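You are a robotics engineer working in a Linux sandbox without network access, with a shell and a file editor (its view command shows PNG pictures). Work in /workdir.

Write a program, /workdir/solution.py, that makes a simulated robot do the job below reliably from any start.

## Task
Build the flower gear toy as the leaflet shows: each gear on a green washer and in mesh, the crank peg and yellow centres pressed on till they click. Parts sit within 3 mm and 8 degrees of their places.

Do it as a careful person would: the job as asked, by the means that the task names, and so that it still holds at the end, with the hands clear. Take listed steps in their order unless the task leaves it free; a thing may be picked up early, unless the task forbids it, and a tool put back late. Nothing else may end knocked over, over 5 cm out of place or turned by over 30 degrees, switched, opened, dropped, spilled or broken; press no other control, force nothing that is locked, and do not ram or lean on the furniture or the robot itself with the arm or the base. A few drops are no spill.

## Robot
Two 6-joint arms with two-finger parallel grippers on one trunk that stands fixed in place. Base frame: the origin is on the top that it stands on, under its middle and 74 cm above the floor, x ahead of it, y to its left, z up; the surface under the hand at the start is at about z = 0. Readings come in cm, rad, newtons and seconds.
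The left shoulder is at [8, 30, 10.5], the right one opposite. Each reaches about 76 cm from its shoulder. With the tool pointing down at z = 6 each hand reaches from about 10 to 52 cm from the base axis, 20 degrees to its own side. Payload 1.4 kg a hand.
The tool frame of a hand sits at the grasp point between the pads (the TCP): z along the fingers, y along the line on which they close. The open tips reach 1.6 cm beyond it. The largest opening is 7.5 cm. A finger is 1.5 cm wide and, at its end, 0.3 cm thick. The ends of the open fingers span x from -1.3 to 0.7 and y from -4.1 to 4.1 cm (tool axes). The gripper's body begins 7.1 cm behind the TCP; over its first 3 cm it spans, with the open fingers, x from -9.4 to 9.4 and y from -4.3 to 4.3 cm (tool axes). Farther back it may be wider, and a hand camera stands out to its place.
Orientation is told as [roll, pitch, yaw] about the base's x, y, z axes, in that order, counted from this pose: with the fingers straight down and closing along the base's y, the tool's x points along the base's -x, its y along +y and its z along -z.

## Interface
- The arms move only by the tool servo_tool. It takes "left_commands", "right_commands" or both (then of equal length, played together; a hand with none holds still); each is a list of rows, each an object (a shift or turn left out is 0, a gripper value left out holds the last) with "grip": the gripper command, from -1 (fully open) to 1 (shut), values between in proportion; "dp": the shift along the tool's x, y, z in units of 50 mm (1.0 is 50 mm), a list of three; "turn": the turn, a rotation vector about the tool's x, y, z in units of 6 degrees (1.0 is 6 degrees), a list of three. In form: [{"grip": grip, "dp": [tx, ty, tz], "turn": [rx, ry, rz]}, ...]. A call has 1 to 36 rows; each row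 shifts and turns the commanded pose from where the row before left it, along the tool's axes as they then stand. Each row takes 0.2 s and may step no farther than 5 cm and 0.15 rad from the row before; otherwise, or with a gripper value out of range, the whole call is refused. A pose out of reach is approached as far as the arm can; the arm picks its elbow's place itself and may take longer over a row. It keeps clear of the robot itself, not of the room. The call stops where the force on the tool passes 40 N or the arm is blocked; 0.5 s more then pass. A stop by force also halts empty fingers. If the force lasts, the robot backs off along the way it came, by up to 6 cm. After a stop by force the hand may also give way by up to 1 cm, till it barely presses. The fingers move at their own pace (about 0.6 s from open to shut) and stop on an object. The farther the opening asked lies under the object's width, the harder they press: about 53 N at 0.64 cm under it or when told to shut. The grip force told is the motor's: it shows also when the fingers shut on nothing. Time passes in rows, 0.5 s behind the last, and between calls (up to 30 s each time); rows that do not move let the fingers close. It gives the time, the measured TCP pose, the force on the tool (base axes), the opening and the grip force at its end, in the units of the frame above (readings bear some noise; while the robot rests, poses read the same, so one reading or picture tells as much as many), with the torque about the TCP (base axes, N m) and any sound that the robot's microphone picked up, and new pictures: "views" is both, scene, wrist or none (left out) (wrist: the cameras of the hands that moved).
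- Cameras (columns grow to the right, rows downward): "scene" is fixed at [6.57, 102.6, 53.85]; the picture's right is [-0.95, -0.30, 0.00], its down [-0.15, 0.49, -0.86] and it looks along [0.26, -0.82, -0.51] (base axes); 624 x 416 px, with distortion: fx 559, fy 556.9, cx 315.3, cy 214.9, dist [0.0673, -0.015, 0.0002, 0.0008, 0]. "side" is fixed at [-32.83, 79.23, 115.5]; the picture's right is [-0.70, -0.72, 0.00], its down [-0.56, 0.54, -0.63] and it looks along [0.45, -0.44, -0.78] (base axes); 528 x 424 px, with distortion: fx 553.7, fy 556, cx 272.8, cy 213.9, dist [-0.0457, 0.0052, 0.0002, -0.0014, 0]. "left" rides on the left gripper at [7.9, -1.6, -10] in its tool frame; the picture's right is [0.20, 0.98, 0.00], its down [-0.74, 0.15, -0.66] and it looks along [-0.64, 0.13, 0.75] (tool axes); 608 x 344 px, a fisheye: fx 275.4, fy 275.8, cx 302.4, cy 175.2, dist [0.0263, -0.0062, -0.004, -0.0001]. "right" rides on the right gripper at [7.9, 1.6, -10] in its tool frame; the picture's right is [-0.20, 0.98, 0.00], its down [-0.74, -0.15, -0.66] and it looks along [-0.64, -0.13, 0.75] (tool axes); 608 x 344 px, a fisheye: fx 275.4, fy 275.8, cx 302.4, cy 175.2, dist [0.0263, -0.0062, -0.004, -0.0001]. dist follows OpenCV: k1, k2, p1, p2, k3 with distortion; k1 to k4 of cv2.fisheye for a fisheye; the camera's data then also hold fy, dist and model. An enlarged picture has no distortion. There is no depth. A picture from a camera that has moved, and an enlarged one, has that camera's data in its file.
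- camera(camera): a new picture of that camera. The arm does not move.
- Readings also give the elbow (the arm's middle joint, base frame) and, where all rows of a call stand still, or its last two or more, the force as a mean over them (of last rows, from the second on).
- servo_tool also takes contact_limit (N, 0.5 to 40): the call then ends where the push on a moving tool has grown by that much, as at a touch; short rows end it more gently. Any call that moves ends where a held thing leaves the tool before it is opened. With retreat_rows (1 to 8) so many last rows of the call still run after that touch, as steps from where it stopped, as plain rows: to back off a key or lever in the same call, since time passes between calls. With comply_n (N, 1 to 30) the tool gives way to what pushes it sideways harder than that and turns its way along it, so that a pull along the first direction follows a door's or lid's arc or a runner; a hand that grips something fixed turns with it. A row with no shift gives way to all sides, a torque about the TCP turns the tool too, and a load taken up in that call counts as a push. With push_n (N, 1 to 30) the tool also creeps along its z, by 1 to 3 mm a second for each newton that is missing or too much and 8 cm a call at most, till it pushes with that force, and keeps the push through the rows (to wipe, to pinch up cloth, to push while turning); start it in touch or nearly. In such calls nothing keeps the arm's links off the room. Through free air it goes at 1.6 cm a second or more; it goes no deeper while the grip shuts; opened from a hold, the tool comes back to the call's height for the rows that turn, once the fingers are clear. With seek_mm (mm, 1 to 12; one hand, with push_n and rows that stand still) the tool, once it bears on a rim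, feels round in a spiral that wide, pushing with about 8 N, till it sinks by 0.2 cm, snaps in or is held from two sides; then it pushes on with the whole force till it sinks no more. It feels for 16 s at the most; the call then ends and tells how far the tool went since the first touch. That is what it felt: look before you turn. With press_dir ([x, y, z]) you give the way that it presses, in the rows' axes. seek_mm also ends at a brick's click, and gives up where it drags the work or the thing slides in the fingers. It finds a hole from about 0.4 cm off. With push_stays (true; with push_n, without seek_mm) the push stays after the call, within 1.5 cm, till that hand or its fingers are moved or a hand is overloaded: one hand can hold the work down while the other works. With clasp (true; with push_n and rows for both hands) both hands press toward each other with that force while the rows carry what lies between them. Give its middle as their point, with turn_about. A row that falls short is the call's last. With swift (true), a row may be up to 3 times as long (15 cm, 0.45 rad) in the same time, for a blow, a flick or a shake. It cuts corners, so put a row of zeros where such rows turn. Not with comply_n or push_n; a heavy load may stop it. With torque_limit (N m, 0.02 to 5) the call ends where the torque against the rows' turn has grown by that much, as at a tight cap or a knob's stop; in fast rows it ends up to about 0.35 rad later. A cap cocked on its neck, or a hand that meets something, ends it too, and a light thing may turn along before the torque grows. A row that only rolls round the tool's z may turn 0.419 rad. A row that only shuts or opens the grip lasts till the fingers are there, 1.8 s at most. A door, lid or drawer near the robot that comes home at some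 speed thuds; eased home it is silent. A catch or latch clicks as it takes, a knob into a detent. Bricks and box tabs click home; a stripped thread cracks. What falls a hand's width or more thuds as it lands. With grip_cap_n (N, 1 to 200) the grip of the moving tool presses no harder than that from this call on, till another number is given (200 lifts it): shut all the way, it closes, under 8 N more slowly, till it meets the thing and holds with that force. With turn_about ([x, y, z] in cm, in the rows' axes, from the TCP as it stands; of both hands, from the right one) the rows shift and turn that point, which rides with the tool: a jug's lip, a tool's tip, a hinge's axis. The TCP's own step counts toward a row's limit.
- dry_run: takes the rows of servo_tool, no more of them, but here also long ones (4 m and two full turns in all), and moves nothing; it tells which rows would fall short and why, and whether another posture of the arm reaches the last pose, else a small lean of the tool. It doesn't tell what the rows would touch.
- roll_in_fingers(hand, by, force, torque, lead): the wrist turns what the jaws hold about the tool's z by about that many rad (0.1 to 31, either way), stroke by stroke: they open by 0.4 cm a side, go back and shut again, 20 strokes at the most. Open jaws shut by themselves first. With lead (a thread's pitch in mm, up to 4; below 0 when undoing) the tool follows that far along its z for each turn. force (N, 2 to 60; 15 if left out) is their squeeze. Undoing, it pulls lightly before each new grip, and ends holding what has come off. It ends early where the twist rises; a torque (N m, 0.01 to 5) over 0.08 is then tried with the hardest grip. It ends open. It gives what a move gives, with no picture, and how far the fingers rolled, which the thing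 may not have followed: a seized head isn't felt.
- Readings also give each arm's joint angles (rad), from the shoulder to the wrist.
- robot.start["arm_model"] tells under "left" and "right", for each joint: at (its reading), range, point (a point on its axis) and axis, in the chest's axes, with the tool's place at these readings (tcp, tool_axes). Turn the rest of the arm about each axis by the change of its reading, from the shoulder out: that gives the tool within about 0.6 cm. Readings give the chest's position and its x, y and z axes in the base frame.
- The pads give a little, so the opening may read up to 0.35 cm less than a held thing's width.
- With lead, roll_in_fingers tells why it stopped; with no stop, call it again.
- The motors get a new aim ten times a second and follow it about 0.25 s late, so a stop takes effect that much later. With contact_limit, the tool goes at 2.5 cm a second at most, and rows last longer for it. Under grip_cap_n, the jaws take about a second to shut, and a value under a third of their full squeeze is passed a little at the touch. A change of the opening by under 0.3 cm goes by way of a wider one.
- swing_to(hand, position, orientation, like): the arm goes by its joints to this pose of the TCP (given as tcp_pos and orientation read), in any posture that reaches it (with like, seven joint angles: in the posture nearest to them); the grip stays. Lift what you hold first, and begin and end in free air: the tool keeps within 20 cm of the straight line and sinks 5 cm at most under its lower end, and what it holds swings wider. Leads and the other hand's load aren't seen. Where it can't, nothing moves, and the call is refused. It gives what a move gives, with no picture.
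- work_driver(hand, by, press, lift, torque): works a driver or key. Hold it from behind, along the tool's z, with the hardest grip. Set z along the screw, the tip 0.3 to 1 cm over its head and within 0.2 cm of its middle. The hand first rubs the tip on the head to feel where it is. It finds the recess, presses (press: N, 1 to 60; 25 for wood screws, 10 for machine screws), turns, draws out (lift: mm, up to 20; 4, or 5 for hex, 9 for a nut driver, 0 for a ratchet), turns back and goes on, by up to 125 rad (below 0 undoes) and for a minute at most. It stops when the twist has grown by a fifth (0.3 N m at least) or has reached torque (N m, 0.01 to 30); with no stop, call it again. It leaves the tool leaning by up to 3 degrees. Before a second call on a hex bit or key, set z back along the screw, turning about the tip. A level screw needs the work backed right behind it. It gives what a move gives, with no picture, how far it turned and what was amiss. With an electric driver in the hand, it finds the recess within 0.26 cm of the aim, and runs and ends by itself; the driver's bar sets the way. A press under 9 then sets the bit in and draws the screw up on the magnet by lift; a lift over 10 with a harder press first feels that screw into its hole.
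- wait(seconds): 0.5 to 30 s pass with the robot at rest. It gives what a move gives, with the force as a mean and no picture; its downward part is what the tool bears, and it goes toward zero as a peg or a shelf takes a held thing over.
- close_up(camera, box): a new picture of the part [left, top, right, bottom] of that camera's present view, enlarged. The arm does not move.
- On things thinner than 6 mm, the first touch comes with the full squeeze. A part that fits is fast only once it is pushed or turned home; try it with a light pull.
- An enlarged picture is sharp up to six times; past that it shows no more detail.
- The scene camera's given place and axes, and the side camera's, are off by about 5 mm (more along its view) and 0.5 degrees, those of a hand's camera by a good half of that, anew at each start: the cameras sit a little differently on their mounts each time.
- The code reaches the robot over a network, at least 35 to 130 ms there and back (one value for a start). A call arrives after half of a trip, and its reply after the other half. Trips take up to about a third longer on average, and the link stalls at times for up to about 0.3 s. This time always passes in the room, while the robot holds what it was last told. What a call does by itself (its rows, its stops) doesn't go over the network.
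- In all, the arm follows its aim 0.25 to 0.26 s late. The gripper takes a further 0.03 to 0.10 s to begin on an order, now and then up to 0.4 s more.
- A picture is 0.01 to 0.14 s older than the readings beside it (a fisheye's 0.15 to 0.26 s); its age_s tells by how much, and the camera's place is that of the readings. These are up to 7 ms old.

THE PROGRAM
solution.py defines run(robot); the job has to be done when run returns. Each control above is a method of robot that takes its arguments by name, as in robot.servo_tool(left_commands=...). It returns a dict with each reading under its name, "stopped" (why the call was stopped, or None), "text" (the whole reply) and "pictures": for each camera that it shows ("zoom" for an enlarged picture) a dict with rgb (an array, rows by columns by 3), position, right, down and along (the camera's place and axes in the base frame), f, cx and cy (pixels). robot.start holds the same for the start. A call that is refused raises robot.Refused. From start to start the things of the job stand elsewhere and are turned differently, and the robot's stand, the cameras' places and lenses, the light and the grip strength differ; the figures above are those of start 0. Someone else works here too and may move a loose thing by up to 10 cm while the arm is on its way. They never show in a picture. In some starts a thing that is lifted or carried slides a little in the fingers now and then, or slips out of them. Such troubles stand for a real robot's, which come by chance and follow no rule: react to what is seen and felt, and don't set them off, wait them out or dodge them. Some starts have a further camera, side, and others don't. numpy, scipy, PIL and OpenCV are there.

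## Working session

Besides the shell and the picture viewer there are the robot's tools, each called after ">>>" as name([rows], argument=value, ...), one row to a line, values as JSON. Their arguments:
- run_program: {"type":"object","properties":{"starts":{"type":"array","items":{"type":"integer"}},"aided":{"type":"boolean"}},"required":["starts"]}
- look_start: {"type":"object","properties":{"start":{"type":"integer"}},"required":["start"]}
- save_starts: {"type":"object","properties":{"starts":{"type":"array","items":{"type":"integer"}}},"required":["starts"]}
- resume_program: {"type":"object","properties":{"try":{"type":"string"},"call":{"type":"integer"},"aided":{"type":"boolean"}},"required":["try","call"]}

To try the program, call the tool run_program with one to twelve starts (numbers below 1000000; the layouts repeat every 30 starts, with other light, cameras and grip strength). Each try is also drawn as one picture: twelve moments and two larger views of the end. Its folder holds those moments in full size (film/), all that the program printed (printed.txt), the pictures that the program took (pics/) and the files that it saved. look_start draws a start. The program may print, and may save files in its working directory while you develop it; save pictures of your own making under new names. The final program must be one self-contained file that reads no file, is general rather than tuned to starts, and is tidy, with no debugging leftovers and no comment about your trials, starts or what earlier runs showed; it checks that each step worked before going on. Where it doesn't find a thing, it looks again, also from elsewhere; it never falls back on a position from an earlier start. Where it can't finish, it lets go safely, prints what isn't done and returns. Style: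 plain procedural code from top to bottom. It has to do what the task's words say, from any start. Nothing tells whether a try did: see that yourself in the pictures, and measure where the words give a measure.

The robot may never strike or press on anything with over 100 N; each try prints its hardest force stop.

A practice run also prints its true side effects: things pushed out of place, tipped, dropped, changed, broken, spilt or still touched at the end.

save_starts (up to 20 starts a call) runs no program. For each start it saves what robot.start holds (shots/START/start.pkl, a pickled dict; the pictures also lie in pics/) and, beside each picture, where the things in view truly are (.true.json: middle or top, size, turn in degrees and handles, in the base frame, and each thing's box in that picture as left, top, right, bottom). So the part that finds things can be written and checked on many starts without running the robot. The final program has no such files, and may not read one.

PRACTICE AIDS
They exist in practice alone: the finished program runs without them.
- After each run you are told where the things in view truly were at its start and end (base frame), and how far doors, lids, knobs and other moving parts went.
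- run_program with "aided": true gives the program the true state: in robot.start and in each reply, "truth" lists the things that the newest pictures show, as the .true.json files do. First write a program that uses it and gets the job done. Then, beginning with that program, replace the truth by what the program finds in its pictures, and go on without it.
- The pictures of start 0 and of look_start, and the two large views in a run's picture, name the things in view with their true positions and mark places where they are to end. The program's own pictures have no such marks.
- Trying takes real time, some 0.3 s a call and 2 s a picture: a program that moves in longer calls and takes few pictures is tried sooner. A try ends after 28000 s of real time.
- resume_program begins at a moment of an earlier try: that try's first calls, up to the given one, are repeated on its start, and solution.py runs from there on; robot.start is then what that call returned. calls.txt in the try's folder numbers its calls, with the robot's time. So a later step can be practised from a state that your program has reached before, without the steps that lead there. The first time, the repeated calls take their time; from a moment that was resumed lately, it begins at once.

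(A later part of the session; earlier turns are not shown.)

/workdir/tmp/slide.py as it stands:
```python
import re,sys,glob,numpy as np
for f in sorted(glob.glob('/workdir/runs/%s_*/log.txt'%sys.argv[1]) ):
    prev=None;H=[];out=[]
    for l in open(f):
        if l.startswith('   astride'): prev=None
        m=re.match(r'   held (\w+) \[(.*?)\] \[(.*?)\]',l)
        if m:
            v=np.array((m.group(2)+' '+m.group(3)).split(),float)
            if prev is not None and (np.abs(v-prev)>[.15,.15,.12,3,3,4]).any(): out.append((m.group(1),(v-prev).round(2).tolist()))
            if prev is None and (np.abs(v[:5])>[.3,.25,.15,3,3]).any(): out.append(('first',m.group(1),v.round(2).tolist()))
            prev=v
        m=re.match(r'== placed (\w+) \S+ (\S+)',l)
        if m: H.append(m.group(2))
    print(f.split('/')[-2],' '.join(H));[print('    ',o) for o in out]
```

>>> run_program(starts=[19,38,40,42,43,44,45,46], aided=true)

```text
start 19: the program ran to its end; ended at 674 s after 400 calls; force stops 0; side effects: none; picture: runs/026_start19/film.png
truly, at the start (base frame, cm): gear board middle [24.9, 7.5, 2.9], turned -140.0 degrees; leaf washer middle [46.0, 10.4, 0.5], turned 29.0 degrees; petal gear middle [49.1, 39.2, 1.0], turned 90.0 degrees; leaf washer middle [32.6, -1.1, 0.5], turned 61.0 degrees; petal gear middle [35.6, 23.0, 1.0], turned -73.0 degrees; leaf washer middle [-3.9, -21.8, 0.5], turned -37.0 degrees; petal gear middle [49.7, 17.0, 1.0], turned -162.0 degrees; leaf washer middle [16.7, -20.5, 0.5], turned -89.0 degrees; petal gear middle [24.4, 35.5, 1.0], turned 128.0 degrees; leaf washer middle [4.4, -10.2, 0.5], turned -31.0 degrees; petal gear middle [17.2, 20.7, 1.0], turned -135.0 degrees; flower centre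 middle [11.1, -5.6, 0.6], turned 95.0 degrees; flower centre middle [7.3, 6.4, 0.6], turned -148.0 degrees; flower centre middle [26.7, -25.0, 0.6], turned -74.0 degrees; flower centre middle [-9.1, 16.9, 0.6], turned -67.0 degrees; flower centre middle [10.6, -12.1, 0.6], turned 16.0 degrees
truly, at the end (base frame, cm): gear board middle [24.9, 7.5, 2.9], turned -140.0 degrees; leaf washer middle [30.9, 12.8, 2.7], turned -52.0 degrees; petal gear middle [30.8, 13.0, 4.1], turned -15.0 degrees; leaf washer middle [29.3, 8.2, 2.8], turned 83.0 degrees; petal gear middle [29.2, 8.1, 4.2], turned -92.0 degrees; leaf washer middle [18.4, 2.6, 2.8], turned -95.0 degrees; petal gear middle [24.7, 8.0, 4.2], turned -122.0 degrees; leaf washer middle [23.6, 3.6, 2.8], turned -26.0 degrees; petal gear middle [23.5, 3.6, 4.2], turned 77.0 degrees; leaf washer middle [24.7, 8.1, 2.8], turned 86.0 degrees; petal gear middle [18.5, 2.7, 4.2], turned 160.0 degrees; flower centre middle [24.6, 8.0, 5.8], turned 128.0 degrees; flower centre middle [29.2, 8.1, 5.8], turned -135.0 degrees; flower centre middle [18.5, 2.7, 5.8], turned 22.0 degrees; flower centre middle [30.8, 13.0, 5.8], turned 59.0 degrees; flower centre middle [23.5, 3.6, 5.8], turned 22.0 degrees
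Done

start 38: the program ran to its end; ended at 724 s after 426 calls; force stops 0; side effects: none; picture: runs/026_start38/film.png
truly, at the start (base frame, cm): gear board middle [28.9, 3.8, 2.9], turned -87.0 degrees; leaf washer middle [52.4, -12.7, 0.5], turned 63.0 degrees; petal gear middle [44.5, 31.7, 1.0], turned 107.0 degrees; leaf washer middle [43.3, 14.8, 0.5], turned -19.0 degrees; petal gear middle [33.8, 42.6, 1.0], turned 68.0 degrees; leaf washer middle [28.3, -23.4, 0.5], turned 11.0 degrees; petal gear middle [25.7, 29.4, 1.0], turned 37.0 degrees; leaf washer middle [17.4, -9.1, 0.5], turned 77.0 degrees; petal gear middle [42.4, 21.5, 1.0], turned 159.0 degrees; leaf washer middle [46.8, -24.5, 0.5], turned 98.0 degrees; petal gear middle [4.9, 11.7, 1.0], turned 52.0 degrees; flower centre middle [40.1, -3.1, 0.6], turned 119.0 degrees; flower centre middle [33.7, -23.7, 0.6], turned -128.0 degrees; flower centre middle [27.4, -13.0, 0.6], turned 135.0 degrees; flower centre middle [15.8, -28.9, 0.6], turned -170.0 degrees; flower centre middle [47.6, -2.9, 0.6], turned -23.0 degrees
truly, at the end (base frame, cm): gear board middle [28.9, 3.8, 2.9], turned -88.0 degrees; leaf washer middle [28.2, 3.9, 2.8], turned 146.0 degrees; petal gear middle [28.1, 11.7, 4.1], turned 120.0 degrees; leaf washer middle [28.3, 11.7, 2.7], turned -21.0 degrees; petal gear middle [31.0, 7.6, 4.2], turned 15.0 degrees; leaf washer middle [31.2, 0.4, 2.8], turned 72.0 degrees; petal gear middle [28.3, 3.9, 4.2], turned -6.0 degrees; leaf washer middle [31.0, 7.7, 2.8], turned 117.0 degrees; petal gear middle [31.2, 0.3, 4.2], turned 95.0 degrees; leaf washer middle [28.7, -4.1, 2.8], turned 138.0 degrees; petal gear middle [28.8, -4.2, 4.2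], turned -63.0 degrees; flower centre middle [31.0, 7.6, 5.8], turned 117.0 degrees; flower centre middle [31.2, 0.3, 5.8], turned -91.0 degrees; flower centre middle [28.3, 3.9, 5.8], turned 178.0 degrees; flower centre middle [28.8, -4.2, 5.8], turned -137.0 degrees; flower centre middle [28.1, 11.8, 5.8], turned -81.0 degrees
Done

start 40: the program ran to its end; ended at 772 s after 445 calls; force stops 0; side effects: none; picture: runs/026_start40/film.png
truly, at the start (base frame, cm): gear board middle [22.0, 1.0, 2.9], turned -90.0 degrees; leaf washer middle [13.7, -24.9, 0.5], turned -7.0 degrees; petal gear middle [16.4, 25.0, 1.0], turned 72.0 degrees; leaf washer middle [8.8, 2.9, 0.5], turned -80.0 degrees; petal gear middle [26.7, 35.9, 1.0], turned -14.0 degrees; leaf washer middle [1.7, -17.6, 0.5], turned -155.0 degrees; petal gear middle [7.0, 13.0, 1.0], turned -164.0 degrees; leaf washer middle [9.2, -15.9, 0.5], turned 147.0 degrees; petal gear middle [34.8, 7.6, 1.0], turned 104.0 degrees; leaf washer middle [19.0, -17.9, 0.5], turned 8.0 degrees; petal gear middle [33.6, 19.9, 1.0], turned 14.0 degrees; flower centre middle [16.7, -33.4, 0.6], turned -128.0 degrees; flower centre middle [28.3, -20.9, 0.6], turned 16.0 degrees; flower centre middle [33.8, -33.7, 0.6], turned -87.0 degrees; flower centre middle [38.9, -24.7, 0.6], turned 116.0 degrees; flower centre middle [10.4, -9.0, 0.6], turned 55.0 degrees
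truly, at the end (base frame, cm): gear board middle [22.0, 1.0, 2.9], turned -90.0 degrees; leaf washer middle [21.6, -6.9, 2.8], turned 75.0 degrees; petal gear middle [21.5, 9.0, 4.1], turned 96.0 degrees; leaf washer middle [21.6, 8.9, 2.7], turned -70.0 degrees; petal gear middle [24.2, 4.7, 4.2], turned -82.0 degrees; leaf washer middle [24.0, -2.5, 2.8], turned 105.0 degrees; petal gear middle [21.4, 1.1, 4.2], turned 175.0 degrees; leaf washer middle [24.1, 4.8, 2.8], turned 153.0 degrees; petal gear middle [24.1, -2.6, 4.2], turned 87.0 degrees; leaf washer middle [21.5, 1.2, 2.8], turned 46.0 degrees; petal gear middle [21.5, -7.0, 4.2], turned -92.0 degrees; flower centre middle [24.1, -2.6, 5.8], turned -12.0 degrees; flower centre middle [24.2, 4.7, 5.8], turned 56.0 degrees; flower centre middle [21.6, -7.0, 5.8], turned -18.0 degrees; flower centre middle [21.4, 1.1, 5.8], turned -148.0 degrees; flower centre middle [21.5, 9.0, 5.8], turned 35.0 degrees
Done

start 42: the program ran to its end; ended at 736 s after 414 calls; force stops 0; side effects: none; picture: runs/026_start42/film.png
truly, at the start (base frame, cm): gear board middle [33.3, -1.5, 2.9], turned -93.0 degrees; leaf washer middle [20.1, -12.5, 0.5], turned 134.0 degrees; petal gear middle [33.8, 36.7, 1.0], turned 36.0 degrees; leaf washer middle [32.8, -25.9, 0.5], turned 65.0 degrees; petal gear middle [38.5, 25.5, 1.0], turned -135.0 degrees; leaf washer middle [51.0, -29.6, 0.5], turned -94.0 degrees; petal gear middle [49.1, 33.9, 1.0], turned -74.0 degrees; leaf washer middle [42.0, -19.7, 0.5], turned 137.0 degrees; petal gear middle [30.6, 27.5, 1.0], turned 14.0 degrees; leaf washer middle [26.0, -19.5, 0.5], turned 160.0 degrees; petal gear middle [12.6, 7.3, 1.0],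 turned 105.0 degrees; flower centre middle [12.9, -18.1, 0.6], turned -162.0 degrees; flower centre middle [43.5, -4.6, 0.6], turned 109.0 degrees; flower centre middle [26.6, -39.6, 0.6], turned -141.0 degrees; flower centre middle [18.9, -32.0, 0.6], turned -125.0 degrees; flower centre middle [17.6, -18.0, 0.6], turned 49.0 degrees
truly, at the end (base frame, cm): gear board middle [33.3, -1.5, 2.9], turned -93.0 degrees; leaf washer middle [33.2, 6.6, 2.7], turned 123.0 degrees; petal gear middle [33.2, 6.6, 4.1], turned -19.0 degrees; leaf washer middle [35.1, -5.2, 2.8], turned 169.0 degrees; petal gear middle [35.7, 2.1, 4.2], turned 175.0 degrees; leaf washer middle [32.4, -9.5, 2.8], turned -53.0 degrees; petal gear middle [32.7, -1.4, 4.2], turned -142.0 degrees; petal gear middle [35.2, -5.2, 4.2], turned -63.0 degrees; leaf washer middle [35.6, 2.0, 2.8], turned -117.0 degrees; petal gear middle [32.4, -9.5, 4.2], turned 62.0 degrees; flower centre middle [32.6, -1.4, 5.8], turned -135.0 degrees; flower centre middle [33.2, 6.5, 5.8], turned -109.0 degrees; flower centre middle [32.4, -9.5, 5.8], turned -76.0 degrees; flower centre middle [35.1, -5.2, 5.8], turned -26.0 degrees; flower centre middle [35.7, 2.1, 5.8], turned -6.0 degrees; crank peg middle [35.1, 5.9, 5.7], turned 136.0 degrees
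Done

start 43: the program ran to its end; ended at 670 s after 404 calls; force stops 0; side effects: none; picture: runs/026_start43/film.png
truly, at the start (base frame, cm): gear board middle [23.1, 1.7, 2.9], turned -170.0 degrees; leaf washer middle [40.1, -36.7, 0.5], turned -139.0 degrees; petal gear middle [35.8, 44.5, 1.0], turned 19.0 degrees; leaf washer middle [34.6, -18.2, 0.5], turned 45.0 degrees; petal gear middle [30.5, 28.4, 1.0], turned 72.0 degrees; leaf washer middle [17.1, -28.3, 0.5], turned 87.0 degrees; petal gear middle [50.8, 32.9, 1.0], turned 107.0 degrees; leaf washer middle [44.5, 1.7, 0.5], turned -37.0 degrees; petal gear middle [42.6, 12.5, 1.0], turned 6.0 degrees; leaf washer middle [10.3, -11.5, 0.5], turned -32.0 degrees; petal gear middle [14.5, 18.8, 1.0], turned 109.0 degrees; flower centre middle [38.2, -31.2, 0.6], turned 70.0 degrees; flower centre middle [38.9, -12.8, 0.6], turned -117.0 degrees; flower centre middle [40.2, -17.7, 0.6], turned -82.0 degrees; flower centre middle [32.7, 14.5, 0.6], turned -47.0 degrees; flower centre middle [30.3, -31.7, 0.6], turned -103.0 degrees
truly, at the end (base frame, cm): gear board middle [23.1, 1.7, 2.9], turned -170.0 degrees; leaf washer middle [20.0, -1.1, 2.8], turned -81.0 degrees; petal gear middle [30.9, 3.6, 4.1], turned -66.0 degrees; leaf washer middle [15.2, 0.9, 2.8], turned 92.0 degrees; petal gear middle [27.2, 0.2, 4.2], turned 2.0 degrees; leaf washer middle [27.0, 0.3, 2.8], turned 151.0 degrees; petal gear middle [23.1, 2.3, 4.2], turned 39.0 degrees; leaf washer middle [31.0, 3.5, 2.7], turned -35.0 degrees; petal gear middle [20.0, -1.0, 4.2], turned -57.0 degrees; leaf washer middle [23.2, 2.3, 2.8], turned -27.0 degrees; petal gear middle [15.2, 0.8, 4.2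], turned 49.0 degrees; flower centre middle [27.2, 0.2, 5.8], turned 112.0 degrees; flower centre middle [23.1, 2.3, 5.8], turned -83.0 degrees; flower centre middle [15.2, 0.8, 5.8], turned -30.0 degrees; flower centre middle [30.9, 3.6, 5.8], turned -88.0 degrees; flower centre middle [19.9, -1.0, 5.8], turned -34.0 degrees
Done

start 44: the program ran to its end; ended at 859 s after 486 calls; force stops 0; side effects: none; picture: runs/026_start44/film.png
truly, at the start (base frame, cm): gear board middle [31.4, -6.6, 2.9], turned -93.0 degrees; leaf washer middle [32.9, -24.9, 0.5], turned -60.0 degrees; petal gear middle [38.1, 22.8, 1.0], turned 165.0 degrees; leaf washer middle [12.4, 1.3, 0.5], turned 11.0 degrees; petal gear middle [4.6, 11.4, 1.0], turned -70.0 degrees; leaf washer middle [41.0, -35.0, 0.5], turned 23.0 degrees; petal gear middle [24.4, 19.4, 1.0], turned -89.0 degrees; leaf washer middle [17.7, 11.1, 0.5], turned 92.0 degrees; petal gear middle [34.3, 12.5, 1.0], turned -96.0 degrees; leaf washer middle [24.7, -35.8, 0.5], turned -9.0 degrees; petal gear middle [32.4, 33.8, 1.0], turned -55.0 degrees; flower centre middle [42.2, -11.5, 0.6], turned -17.0 degrees; flower centre middle [16.5, -3.8, 0.6], turned -166.0 degrees; flower centre middle [19.5, -20.6, 0.6], turned -160.0 degrees; flower centre middle [15.4, -34.0, 0.6], turned 180.0 degrees; flower centre middle [30.8, -38.1, 0.6], turned -38.0 degrees
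truly, at the end (base frame, cm): gear board middle [31.4, -6.6, 2.9], turned -93.0 degrees; leaf washer middle [30.9, -6.6, 2.8], turned -47.0 degrees; petal gear middle [31.4, 1.4, 4.1], turned 137.0 degrees; leaf washer middle [33.9, -3.0, 2.8], turned 10.0 degrees; petal gear middle [33.8, -3.0, 4.2], turned -107.0 degrees; leaf washer middle [33.4, -10.4, 2.8], turned 13.0 degrees; petal gear middle [30.8, -6.5, 4.2], turned 156.0 degrees; leaf washer middle [31.4, 1.5, 2.7], turned 113.0 degrees; petal gear middle [33.3, -10.4, 4.2], turned -121.0 degrees; leaf washer middle [30.5, -14.5, 2.8], turned 52.0 degrees; petal gear middle [30.5, -14.6, 4.2], turned -170.0 degrees; flower centre middle [33.8, -3.1, 5.8], turned 0.0 degrees; flower centre middle [31.4, 1.4, 5.8], turned -142.0 degrees; flower centre middle [30.8, -6.5, 5.8], turned -115.0 degrees; flower centre middle [33.3, -10.4, 5.8], turned -146.0 degrees; flower centre middle [30.5, -14.6, 5.8], turned 11.0 degrees
Done

start 45: the program ran to its end; ended at 632 s after 386 calls; force stops 0; side effects: none; picture: runs/026_start45/film.png
truly, at the start (base frame, cm): gear board middle [30.8, -1.1, 2.9], turned -89.0 degrees; leaf washer middle [34.2, -40.4, 0.5], turned 146.0 degrees; petal gear middle [38.8, 41.2, 1.0], turned -5.0 degrees; leaf washer middle [47.3, -16.4, 0.5], turned -3.0 degrees; petal gear middle [43.8, 13.5, 1.0], turned -115.0 degrees; leaf washer middle [7.7, -7.2, 0.5], turned 47.0 degrees; petal gear middle [27.2, 41.4, 1.0], turned -82.0 degrees; leaf washer middle [25.1, -25.7, 0.5], turned -67.0 degrees; petal gear middle [45.2, 1.7, 1.0], turned 126.0 degrees; leaf washer middle [15.1, -4.2, 0.5], turned 87.0 degrees; petal gear middle [14.5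, 4.6, 1.0], turned 13.0 degrees; flower centre middle [26.5, -34.1, 0.6], turned 1.0 degrees; flower centre middle [41.7, -13.6, 0.6], turned 102.0 degrees; flower centre middle [40.1, -22.9, 0.6], turned -148.0 degrees; flower centre middle [20.0, -10.0, 0.6], turned 108.0 degrees; flower centre middle [42.6, -5.3, 0.6], turned 136.0 degrees
truly, at the end (base frame, cm): gear board middle [30.8, -1.0, 2.9], turned -89.0 degrees; leaf washer middle [30.4, -9.1, 2.8], turned -157.0 degrees; petal gear middle [30.0, 7.0, 4.1], turned -45.0 degrees; leaf washer middle [30.2, -0.9, 2.8], turned 34.0 degrees; petal gear middle [32.9, 2.7, 4.2], turned -143.0 degrees; leaf washer middle [30.0, 7.0, 2.7], turned 120.0 degrees; petal gear middle [30.2, -0.9, 4.2], turned -169.0 degrees; leaf washer middle [33.0, -4.6, 2.8], turned -6.0 degrees; petal gear middle [33.0, -4.6, 4.2], turned 113.0 degrees; leaf washer middle [32.9, 2.8, 2.8], turned 117.0 degrees; petal gear middle [30.5, -9.1, 4.2], turned -20.0 degrees; flower centre middle [30.5, -9.1, 5.8], turned 55.0 degrees; flower centre middle [30.1, -1.0, 5.8], turned 127.0 degrees; flower centre middle [32.9, -4.6, 5.8], turned -115.0 degrees; flower centre middle [32.9, 2.7, 5.8], turned 132.0 degrees; flower centre middle [30.1, 7.0, 5.8], turned -116.0 degrees
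Done

start 46: the program ran to its end; ended at 652 s after 407 calls; force stops 0; side effects: none; picture: runs/026_start46/film.png
truly, at the start (base frame, cm): gear board middle [25.8, 10.5, 2.9], turned -90.0 degrees; leaf washer middle [27.0, -9.4, 0.5], turned 42.0 degrees; petal gear middle [18.7, 35.0, 1.0], turned -162.0 degrees; leaf washer middle [37.4, 1.6, 0.5], turned 32.0 degrees; petal gear middle [35.5, 49.6, 1.0], turned 63.0 degrees; leaf washer middle [22.4, -25.7, 0.5], turned -77.0 degrees; petal gear middle [43.7, 40.5, 1.0], turned -63.0 degrees; leaf washer middle [13.2, 21.5, 0.5], turned 177.0 degrees; petal gear middle [41.9, 14.1, 1.0], turned 15.0 degrees; leaf washer middle [5.5, 11.4, 0.5], turned 32.0 degrees; petal gear middle [39.2, 23.8, 1.0], turned -130.0 degrees; flower centre middle [25.0, -14.9, 0.6], turned -127.0 degrees; flower centre middle [36.0, 13.3, 0.6], turned -93.0 degrees; flower centre middle [12.3, -1.2, 0.6], turned 124.0 degrees; flower centre middle [9.0, 3.1, 0.6], turned -79.0 degrees; flower centre middle [35.3, -14.6, 0.6], turned 68.0 degrees
truly, at the end (base frame, cm): gear board middle [25.8, 10.5, 2.9], turned -90.0 degrees; leaf washer middle [27.9, 6.9, 2.8], turned 43.0 degrees; petal gear middle [25.4, 18.4, 4.1], turned 131.0 degrees; leaf washer middle [25.3, 10.6, 2.8], turned 16.0 degrees; petal gear middle [28.0, 14.2, 4.2], turned -7.0 degrees; leaf washer middle [25.4, 2.5, 2.8], turned 5.0 degrees; petal gear middle [25.2, 10.6, 4.2], turned -136.0 degrees; leaf washer middle [25.3, 18.5, 2.7], turned 147.0 degrees; petal gear middle [27.9, 6.9, 4.2], turned 26.0 degrees; leaf washer middle [28.1, 14.3, 2.8], turned 54.0 degrees; petal gear middle [25.3, 2.4, 4.2],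 turned -174.0 degrees; flower centre middle [27.9, 6.9, 5.8], turned 179.0 degrees; flower centre middle [25.4, 18.5, 5.8], turned -117.0 degrees; flower centre middle [25.2, 10.6, 5.8], turned 157.0 degrees; flower centre middle [28.0, 14.2, 5.8], turned -31.0 degrees; flower centre middle [25.3, 2.5, 5.8], turned 100.0 degrees
Done
```

```bash
cd /workdir; python3 tmp/slide.py 026; cat > tmp/sum.sh <<'E'
#!/bin/bash
for f in /workdir/runs/$1_*/log.txt; do echo "$(basename $(dirname $f)) $(for t in 'go failed' 'pick failed' '!! lost' '!! stopped' 'leant' 'search ' 'wiggled' 'dry run' ' plan ' 'sunk' 'astride' 'press '; do echo -n "$t:$(grep -c -- "$t" $f) "; done) $(grep -h '^Done\|^Not done\|cut off' $f)"; done
E
chmod +x tmp/sum.sh; tmp/sum.sh 026; tmp/sum.sh 025;  grep -h "heard" runs/02[56]*/log.txt | grep -o "'heard': .*" | sort | uniq -c
```

```text
026_start19 -0.06 -0.05 -0.12 -0.51 -0.05 -0.07 -0.0 0.0 0.01 0.02 -0.28 0.02 -0.01 -0.02 -0.05 -0.02
     ('first', 'green', [-0.34, 0.11, -0.02, 0.28, -0.22, -161.55])
     ('first', 'pink', [-0.32, 0.03, -0.02, 0.05, 0.44, 105.25])
     ('first', 'teal', [-0.22, 0.03, 0.17, -0.08, -0.05, -2.74])
026_start38 -0.06 -0.1 -0.12 -0.14 -0.13 -0.05 -0.05 -0.04 -0.08 -0.02 0.14 -0.01 -0.04 -0.01 -0.04 -0.01
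     ('first', 'teal', [-0.0, -0.03, 0.19, 0.05, 0.0, -3.45])
026_start40 -0.05 -0.11 -0.05 -0.15 -0.1 -0.05 -0.02 -0.06 -0.06 -0.13 -0.23 0.02 -0.01 0.02 -0.03 -0.01
     ('first', 'teal', [-0.23, 0.0, 0.26, -0.0, -0.0, -54.14])
026_start42 -0.05 -0.06 -0.04 -0.09 -0.05 -0.04 0.03 -0.04 0.09 -0.03 0.11 0.11 0.01 -0.01 -0.06 -0.01
     ('first', 'blue', [-0.36, 0.03, -0.0, 0.02, 0.48, 8.56])
026_start43 -0.08 -0.05 -0.03 -0.14 -0.18 -0.0 0.02 -0.02 0.06 0.01 0.06 0.02 -0.01 -0.09 -0.02 -0.06
     ('first', 'teal', [0.03, 0.0, 0.2, -0.0, 0.0, -43.76])
026_start44 -0.08 -0.05 -0.06 -0.04 -0.17 -0.04 -0.04 -0.04 -0.03 0.06 0.09 -0.01 -0.0 0.0 0.04 -0.02
     ('first', 'orange', [-0.32, 0.03, -0.01, 0.06, 0.36, 76.24])
     ('first', 'teal', [-0.15, 0.03, 0.41, -0.16, -0.05, 67.18])
     ('first', 'yellow', [-0.39, -0.01, -0.0, 0.05, -0.01, 63.17])
026_start45 -0.33 -0.06 -0.04 -0.06 -0.06 -0.02 -0.05 -0.05 0.01 0.04 0.02 -0.02 -0.01 -0.02 -0.03 -0.01
     ('first', 'teal', [0.09, -0.01, 0.37, 0.01, 0.02, -1.58])
026_start46 0.02 -0.07 -0.07 -0.04 -0.15 0.03 0.0 0.04 0.04 -0.07 0.16 0.02 -0.02 -0.09 -0.03 -0.02
026_start19 go failed:1 pick failed:0 !! lost:0 !! stopped:0 leant:0 search :0 wiggled:1 dry run:7  plan :33 sunk:19 astride:20 press :2  Done
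026_start38 go failed:0 pick failed:0 !! lost:0 !! stopped:0 leant:0 search :0 wiggled:2 dry run:0  plan :34 sunk:19 astride:17 press :1  Done
026_start40 go failed:0 pick failed:0 !! lost:0 !! stopped:0 leant:0 search :0 wiggled:1 dry run:0  plan :37 sunk:16 astride:20 press :2  Done
026_start42 go failed:0 pick failed:0 !! lost:0 !! stopped:0 leant:0 search :0 wiggled:2 dry run:0  plan :32 sunk:20 astride:19 press :3  Done
026_start43 go failed:0 pick failed:0 !! lost:0 !! stopped:0 leant:0 search :0 wiggled:1 dry run:0  plan :32 sunk:19 astride:17 press :1  Done
026_start44 go failed:0 pick failed:1 !! lost:0 !! stopped:0 leant:0 search :0 wiggled:5 dry run:0  plan :36 sunk:21 astride:27 press :2  Done
026_start45 go failed:0 pick failed:0 !! lost:0 !! stopped:0 leant:0 search :0 wiggled:1 dry run:0  plan :35 sunk:18 astride:16 press :2  Done
026_start46 go failed:0 pick failed:0 !! lost:0 !! stopped:0 leant:0 search :0 wiggled:1 dry run:0  plan :36 sunk:18 astride:17 press :1  Done
025_start17 go failed:3 pick failed:0 !! lost:0 !! stopped:0 leant:0 search :5 wiggled:0 dry run:13  plan :36 sunk:16 astride:19 press :1  Done
025_start19 go failed:60 pick failed:0 !! lost:0 !! stopped:2 leant:3 search :0 wiggled:2 dry run:198  plan :52 sunk:25 astride:31 press :1  Done
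025_start36 go failed:0 pick failed:0 !! lost:0 !! stopped:0 leant:0 search :0 wiggled:0 dry run:0  plan :37 sunk:21 astride:17 press :8  Done
025_start38 go failed:2 pick failed:5 !! lost:0 !! stopped:0 leant:0 search :0 wiggled:1 dry run:0  plan :46 sunk:12 astride:22 press :1  !! cut off
025_start4 go failed:2 pick failed:1 !! lost:0 !! stopped:0 leant:0 search :0 wiggled:0 dry run:6  plan :37 sunk:21 astride:18 press :1  Done
025_start40 go failed:16 pick failed:0 !! lost:0 !! stopped:0 leant:0 search :7 wiggled:2 dry run:78  plan :51 sunk:18 astride:22 press :2  Done
025_start41 go failed:0 pick failed:0 !! lost:0 !! stopped:0 leant:0 search :0 wiggled:9 dry run:0  plan :32 sunk:22 astride:17 press :1  Done
025_start7 go failed:3 pick failed:0 !! lost:0 !! stopped:0 leant:0 search :3 wiggled:1 dry run:12  plan :34 sunk:17 astride:17 press :1  Done
     91 'heard': 'snap'}
```

View /workdir/runs/026_start44/film.png

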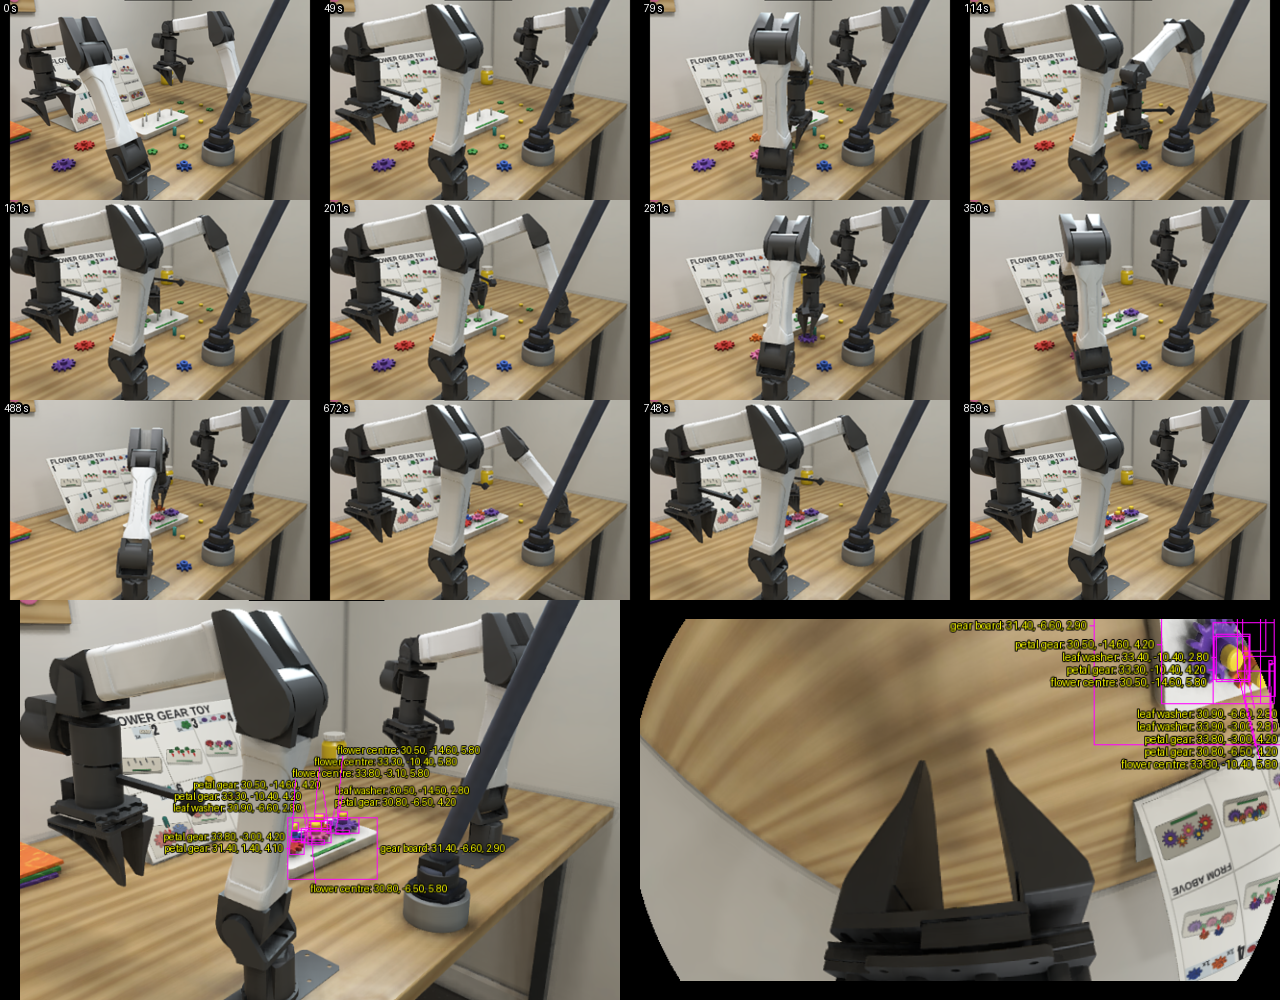

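```bash
cd /workdir; grep -B14 -A8 "pick failed" runs/026_start44/log.txt | grep -v "  board" | cut -c1-150; echo ------; grep -B14 -A8 "pick failed" runs/025_start4/log.txt | grep -v "  board" | cut -c1-150
```

```text
  #68 sight orange len 17.9 share 0.89 noise 0.28 d [ 0.63  0.85 -0.08] [ 0.12  0.16 -0.52]
      . 424s c231 l lag [ 4 11  0 -1 11  4] w 2.95 F [-0.  0.  1.]  
      . 426s c232 l lag [ 5 13 13 -8  6  3] w 2.95 F [0. 0. 2.]  
   touch -0.04 0.5 0.06
   astride [ 0.35  0.09 -0.14]
      . 428s c233 l lag [10  8 -2 -1  4  0] w 2.95 F [-0. -0.  1.]  
      . 429s c234 l lag [  7  13  14 -14   4   1] w 2.95 F [-0. -1.  4.]  
   touch -0.04 0.5 0.06
   astride [ 0.24  0.04 -0.1 ]
      . 431s c235 l lag [ 6 13  3 -9  9  6] w 2.95 F [-0. -0.  1.]  
      . 432s c236 l lag [  6  15  11 -13   8   4] w 2.95 F [-1. -0.  3.]  
   touch -0.09 0.5 0.06
   astride [ 0.22  0.02 -0.13]
      . 434s c237 l lag [  5  17  10 -12   7   3] w 2.68 F [-1. -0.  4.]  
! pick failed True 2.68
      . 435s c238 l lag [ 7 12  0 -3  4 -4] w 2.68 F [ 0. -0.  2.]  
      . 436s c239 l lag [ 6 11 -1 -3  5 -4] w 3.00 F [-1. -0.  2.]  
      . 438s c240 l lag [  0 -18 -16  20  -1  -1] w 3.00 F [ 1. -0. -2.]  
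   plan orange [34.28 12.4 ] left 2.9 lean 20 yaw -10 None
   route None 99 [1.41 5.44] 1.41 [12.29 10.31] 10.31
      . 440s c242 l lag [  6  -7 -17  23 -13 -15] w 3.00 F [-0. -0. -1.]  
  #69 sight board len 105.3 share 0.88 noise 0.20 d [0.19 0.99 0.53] [-0.01 -0.09  0.06]
------
   plan green [  6.92 -15.32] left 2.7 lean 0 yaw 116 None
   go 0 99 [1.75 3.44] 1.53
      . 102s c44 l lag [ -2  14 -16   9   2  10] w 5.03 F [-1.  4. -2.]  
  #15 sight board len 24.4 share 0.21 noise 0.20 d [ 2.07 -0.57 -1.29] [ 0.1  -0.38 -0.07]
   plan green [  6.9  -15.35] left 2.3 lean 0 yaw 116 None
   go None 99 [3.44 1.  ] 1.0
      . 105s c46 l lag [ -4  18   5 -13   5   4] w 5.03 F [ 0. -0.  1.]  
   located green loose 0.81 [-0.12  0.    0.05]
  #16 sight green len 10.0 share 0.81 noise 0.20 d [-1.71 -0.55 -0.62] [ 0.05 -0.08  0.52]
      . 106s c47 l lag [ 12  32  25 -36  18  19] w 5.03 F [ 0. -2.  1.]  
      . 107s c48 l lag [ 12  40  51 -70  18  20] w 5.03 F [ 1. -2.  1.]  
   touch 1.69 0.5 0.11
   astride [-0.57  0.33  1.7 ]
! pick failed False 5.03
      . 109s c49 l lag [  8  20  58 -68  12  13] w 5.03 F [ 0.  1. -2.]  
      . 110s c50 l lag [  9  20  59 -68  12  12] w 5.03 F [ 0.  0. -1.]  
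      . 112s c51 l lag [  6  11  70 -71  16  19] w 5.03 F [ 0.  2. -3.]  
   plan green [  6.9  -15.35] left 3.5 lean -14 yaw 80 None
   dry run left hand would fall short: row 15 (row 15: joint 4 at its end (1 is at the shoulder); short by 0.3 cm and 0.017 rad; no clear posture reac
   go 0 99 [2.01 6.43] 2.01
      . 114s c54 l lag [ 30  19  74 -79  -7 -38] w 5.03 F [-1.  7. -2.]  
! go failed left [  8.91 -15.06   9.05] [2.01 6.43] 2.0074999809265135
```

```bash
cd /workdir; for r in 025_start41 025_start36 026_start44; do echo $r; grep "mount \|sunk\|down \|wiggled\|press \|placed" runs/$r/log.txt | awk '/mount /{buf="";n=0} {buf=buf "\n" $0; n++} /placed/{if(n>6) print buf}' | cut -c1-100; done
```

```text
025_start41

   mount orange 0.3 -8
   sunk [0.08 0.05 2.02] pin 2.54
   down 0.9236664040869482 [0.05 0.04 1.95]
   wiggled 0.08 [-0.01 -0.    2.  ]
   down 0.9044644626782783 [0.05 0.02 1.92]
   wiggled 0.14 [ 0.01 -0.05  2.  ]
   down 0.8993875778861935 [0.05 0.03 1.91]
   wiggled 0.22 [-0.01 -0.02  2.06]
   down 0.9577647818638879 [0.06 0.02 1.95]
   wiggled 0.3 [ 0.03 -0.02  2.05]
   down 0.9544162662991904 [0.1  0.08 1.95]
   sunk [0.11 0.06 1.93] pin 2.54
   down 0.8319503773059869 [0.1  0.05 1.9 ]
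   wiggled 0.08 [-0.02 -0.05  2.03]
   down 0.9284340521415602 [ 0.03 -0.02  1.91]
   wiggled 0.14 [-0.04 -0.04  2.01]
   down 0.9101855186982761 [0.06 0.   1.9 ]
   wiggled 0.22 [0.07 0.02 2.05]
   down 0.951782091789998 [0.12 0.07 1.96]
   wiggled 0.3 [-0.04  0.07  1.41]
   down -0.35 [ 0.05  0.18 -0.03]
== placed orange 479s -0.06 turn -4.5 true ([34.9, -9.0, 4.2], 0, 15.0)
025_start36

   mount teal 0.0 20
   sunk [ 0.03 -0.01  0.2 ] pin 0.8
   press 1.0 [-0.01 -0.01  0.11]
   press 1.7 [-0.01 -0.01 -0.  ]
   press 2.5 [-0.01  0.02 -0.08]
   sunk [-0.08  0.05  0.21] pin 0.8
   press 1.0 [-0.12  0.06  0.09]
   press 1.7 [-0.11  0.06  0.03]
   press 2.5 [-0.13  0.05 -0.05]
   sunk [0.13 0.   0.21] pin 0.8
   press 1.0 [ 0.28  0.05 -0.4 ]
   press 1.7 [ 0.29  0.08 -0.62]
== placed teal 480s 0.12 turn -7.4 true None
026_start44

   mount orange 0.4 -6
   sunk [-0.   -0.02  2.03] pin 2.54
   down 0.9308961998759497 [ 0.01 -0.04  2.01]
   wiggled 0.08 [-0.09 -0.09  2.01]
   down 0.9120692928352869 [ 0.04 -0.03  2.01]
   wiggled 0.14 [-0.09 -0.12  2.06]
   down 0.9552143686242505 [ 0.02 -0.03  2.02]
   wiggled 0.22 [ 0.09 -0.    2.07]
   down 0.9653585663009889 [0.13 0.03 2.01]
   wiggled 0.3 [ 0.07 -0.01  2.  ]
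   down 0.901125112431894 [0.13 0.02 2.01]
   sunk [0.   0.13 1.34] pin 2.54
   down -0.35 [0.02 0.14 0.01]
== placed orange 529s -0.03 turn 0.3 true ([33.3, -10.4, 4.2], 0, -121.0)
```

```bash
cd /workdir; ls; ls src tmp; cat tmp/mk.sh; wc -l src/*.py; cat src/a_head.py src/b_geom.py
```

```text
__pycache__
old
pics
runs
shots
solution.py
src
start0
tmp
src:
a_head.py
b_geom.py
c_vision.py
d_arm.py
e_sight.py
f_map.py
g_plan.py
h_job.py

tmp:
a.png
b.png
base.py
base2.pkl
base2.py
base3.pkl
col.py
dbg.py
dry.py
dry2.py
dry3.py
dry4.py
dry5.py
dry6.py
dry7.py
dry_all.pkl
e1.py
e2.py
e3.py
e4.py
e5.py
e6.py
ed.py
err.pkl
err.py
err2.py
ev.py
fing.py
fing2.py
geo.py
geo2.py
geo3.py
kin.py
lay.png
lay.py
lays.py
mk.sh
mont.py
off.py
orc.py
orc2.py
orc3.py
pl.py
reach.py
rect.py
s0.png
s1.png
shape.pkl
shape.py
shape2.py
sheet.py
slide.py
st1.py
st2.py
st3.py
sum.sh
sv.py
sv2.py
t.py
t1.py
t2.py
t3.py
t4.py
t5.py
tr.py
vis0.py
x1.py
x2.py
x3.py
x4.py
x5.py
x_dry.py
#!/bin/bash
cd /workdir; cat src/[a-z]_*.py tmp/dbg.py "$@" > solution.py; python3 -m py_compile solution.py; python3 -m pyflakes solution.py 2>/dev/null | head
   69 src/a_head.py
  103 src/b_geom.py
  215 src/c_vision.py
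  312 src/d_arm.py
  141 src/e_sight.py
  134 src/f_map.py
  227 src/g_plan.py
  441 src/h_job.py
 1642 total
"""Build the flower gear toy as its leaflet shows.

Lengths are in cm, angles in rad, poses are 4 x 4 matrices. The hand frame has its origin between the
fingertips, z up along the fingers, y along the closing line and x away from the hand's camera.
"""
from contextlib import suppress
from types import SimpleNamespace

import cv2
import numpy as np
from scipy.spatial.transform import Rotation

# The toy. The board's frame lies on the table under its middle, with the green strip towards -y.
BOARD_HALF = (13.0, 6.6)
BOARD_TOP = 2.36
AXLES = np.array([[-8.011, -0.488], [-3.703, 2.204], [-0.094, -0.616], [3.611, 2.076], [8.011, -0.464]])
AXLE_SHOULDER = BOARD_TOP + 2.8
AXLE_TOP = BOARD_TOP + 3.44
GEARS = ('red', 'blue', 'pink', 'orange', 'purple')
TEETH = {'red': 12, 'blue': 8, 'pink': 10, 'orange': 8, 'purple': 12}
WASHER, CENTRE, PEG = 'green', 'yellow', 'teal'
HEIGHT = {WASHER: 0.9, CENTRE: 1.2, PEG: 3.4, **dict.fromkeys(GEARS, 1.9)}
RADIUS = {WASHER: 1.75, CENTRE: 1.0, PEG: 0.7, **{gear: n / 4 + 0.39 for gear, n in TEETH.items()}}
FOLDS = {WASHER: 5, CENTRE: 0, PEG: 0, **TEETH}
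DISC = 0.8
STUD_OFFSET, STUD_HEIGHT = 2.1, 0.8

# For each part: its width between the pads, the opening that goes round it, and how high it is gripped.
WIDTH = {WASHER: 3.3, CENTRE: 2.0, PEG: 1.4, **dict.fromkeys(GEARS, 2.0)}
OPENING = {WASHER: 5.0, CENTRE: 3.6, PEG: 3.2, **dict.fromkeys(GEARS, 3.0)}
PIN = {WASHER: AXLE_TOP - BOARD_TOP, CENTRE: AXLE_TOP - AXLE_SHOULDER, PEG: STUD_HEIGHT,
       **dict.fromkeys(GEARS, AXLE_TOP - BOARD_TOP - HEIGHT[WASHER])}
GRIP_LEVEL = {WASHER: 0.0, CENTRE: 0.0, PEG: 1.9, **dict.fromkeys(GEARS, DISC)}

# The leaflet's half width, height and backward lean, and the cells of the table's map.
LEAFLET = (21.0, 26.0, np.radians(30))
MAP_X, MAP_Y = np.arange(-30, 100, 0.5), np.arange(-90, 90, 0.5)

# Colours once the table's wood is balanced to WOOD: hue, its spread in degrees, least saturation.
WOOD = np.array([180.0, 143.0, 92.0])
HUES = {'red': (4, 9, 0.5), 'orange': (21, 8, 0.62), 'yellow': (50, 9, 0.5), 'green': (107, 27, 0.28),
        'teal': (160, 26, 0.2), 'blue': (224, 20, 0.28), 'purple': (274, 24, 0.22), 'pink': (342, 13, 0.28)}

# The robot.
HANDS = ('left', 'right')
JOINTS = [0, 1, 3, 4, 5, 6]
FLIP = np.diag([-1.0, 1.0, -1.0, 1.0])
FRICTION_LAG = np.array([4.0, 13.0, 7.5, 9.5, 7.0, 7.0]) / 1000
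PLAY_WIDTH = np.array([3.3, 1.5, 1.5, 1.5, 1.5, 1.5]) / 1000
WIDEST = 7.5
GIVE = 0.07
TIP_CORNER = (-0.7, 0.16, -1.6)
TIP_MIDDLE = np.array([0.15, 0.0, -1.6])
FINGER_BACK = ([-1.6, -0.6, 1.5, 3.3, 4.5], [0.8, 1.3, 3.0, 6.0, 9.4])
MAST = [((0, 0, 0), (0, 0, 2), 6.0), ((3, 0, 0), (-15, 0, 40), 4.0)]
LEANS = np.radians([0, 10, 20, 32, 45, -14, -26])
SEARCH = [(0, 0), (0, 0), (0.13, 0), (-0.13, 0), (0, 0.13), (0, -0.13), (0.26, 0), (-0.26, 0)]

# Hand poses as heading towards the middle, reach, height of the tips, turn towards the middle and lean.
PARKED = (-0.3, 21, 12, 0.0, 0.1)
SURVEY = [(0.25, 22, 14, 0.0, 0.05), (0.2, 23, 14, -1.3, 0.0), (0.7, 25, 14, 0.6, 0.0)]

# The estimator's state: the board, the part in view and the part in the hand; then for each arm four terms
# for every joint, the seat of its camera and the stand of its foot.
BOARD, PART, HELD = slice(0, 3), slice(3, 9), slice(9, 15)
OFFSET, DRIFT, SAG, PLAY, MOUNT, STAND = (slice(i, i + 6) for i in range(0, 36, 6))
DRIFT_SIZE = np.array([1.2, 1.0, 1.5, 2.0, 2.0, 2.0]) / 1000


# ---------------------------------------------------------------- geometry

def frame(rotation=np.eye(3), position=(0, 0, 0)):
    pose = np.zeros(np.shape(rotation)[:-2] + (4, 4))
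    pose[..., :3, :3], pose[..., :3, 3], pose[..., 3, 3] = rotation, position, 1
    return pose


def spin(axis, angle):
    """Rotation matrices about the x, y or z axis (0, 1 or 2)."""
    i, j = (axis + 1) % 3, (axis + 2) % 3
    matrix = np.zeros(np.shape(angle) + (3, 3))
    matrix[..., axis, axis] = 1
    matrix[..., i, i] = matrix[..., j, j] = np.cos(angle)
    matrix[..., j, i], matrix[..., i, j] = np.sin(angle), -np.sin(angle)
    return matrix


def flat(x, y, z=0.0, yaw=0.0):
    return frame(spin(2, yaw), (x, y, z))


def lifted(pose, height):
    return flat(0, 0, height) @ pose


def inverse(pose):
    return frame(pose[:3, :3].T, -pose[:3, :3].T @ pose[:3, 3])


def moved(pose, points):
    return np.asarray(points) @ pose[:3, :3].T + pose[:3, 3]


def twist(six):
    return frame(cv2.Rodrigues(np.array(six[3:], float))[0], six[:3])


def untwist(pose):
    return np.r_[pose[:3, 3], Rotation.from_matrix(pose[:3, :3]).as_rotvec()]


def yaw_of(pose):
    return np.arctan2(pose[1, 0], pose[0, 0])


def tilt_of(pose):
    return np.arccos(np.clip(pose[2, 2], -1, 1))


def wrapped(angle, period=2 * np.pi):
    return (angle + period / 2) % period - period / 2


def apart(a, b):
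    return np.hypot(a[0] - b[0], a[1] - b[1])


def slopes(function, at, step=1e-5):
    """The Jacobian of a function, by differences."""
    value = function(at)
    return np.array([(function(at + step * unit) - value) / step for unit in np.eye(len(at))]).T


def ring(rx, ry, z, x=0.0, y=0.0, yaw=0.0, count=32):
    angle = np.arange(count) * 2 * np.pi / count
    return np.c_[rx * np.cos(angle) + x, ry * np.sin(angle) + y, np.full(count, z)] @ spin(2, yaw).T


def rounded_box(half, radius, z, y=0.0):
    angle = np.concatenate([np.linspace(k, k + 1, 9) for k in range(4)]) * np.pi / 2
    corner = np.repeat([[1, 1], [-1, 1], [-1, -1], [1, -1]], 9, axis=0) * (np.array(half) - radius)
    return np.c_[corner + radius * np.c_[np.cos(angle), np.sin(angle)] + [0, y], np.full(36, z)]


def lathe(profile, rx=0.0, ry=0.0, **place):
    """A convex solid from (radius, height) pairs; rx and ry stretch it into an oval."""
    return np.vstack([ring(rx + r, ry + r, z, **place) for r, z in profile])


def shape_of(kind):
    """A thing as a list of convex solids: (colour, layer, corner points)."""
    if kind == 'board':
        strip = [rounded_box((5.985, 0.486), 0.02, z, -5.505) for z in (BOARD_TOP, BOARD_TOP + 0.2)]
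        return [('white', 0, rounded_box(BOARD_HALF, 1.63, BOARD_TOP - 0.12)), ('green', 1, np.vstack(strip))]
    if kind == 'stud':
        return [('red', 0, lathe([(0.3, 0), (0.3, STUD_HEIGHT - 0.12), (0.18, STUD_HEIGHT)]))]
    if kind == CENTRE:
        solids = [lathe([(0.835, 0), (1, 0.165), (1, 1.005), (0.853, 1.2)], count=64)]
    elif kind == PEG:
        solids = [lathe([(0.58, 0), (0.7, 0.12), (0.7, 3.28), (0.6, 3.38)], count=48)]
    elif kind == WASHER:
        petal = [(-0.2, 0), (0, 0.2), (0, 0.758), (-0.036, 0.836), (-0.119, 0.87)]
        solids = [lathe([(0.8, 0), (0.8, 0.8)])]
        solids += [lathe(petal, 0.7, 0.669, x=1.042, yaw=k * 2 * np.pi / 5, count=24) for k in range(5)]
    else:
        n = TEETH[kind]
        tooth = [(-0.08, 0), (0, 0.08), (0, DISC - 0.05), (-0.05, DISC)]
        solids = [lathe([(n / 4 - 0.59, 0), (n / 4 - 0.59, DISC)], count=48), lathe([(1, DISC), (1, 1.9)], count=48)]
        solids += [lathe(tooth, 0.71, 0.329, x=RADIUS[kind] - 0.71, yaw=k * 2 * np.pi / n, count=20) for k in range(n)]
    return [(kind, 0, solid) for solid in solids]
```

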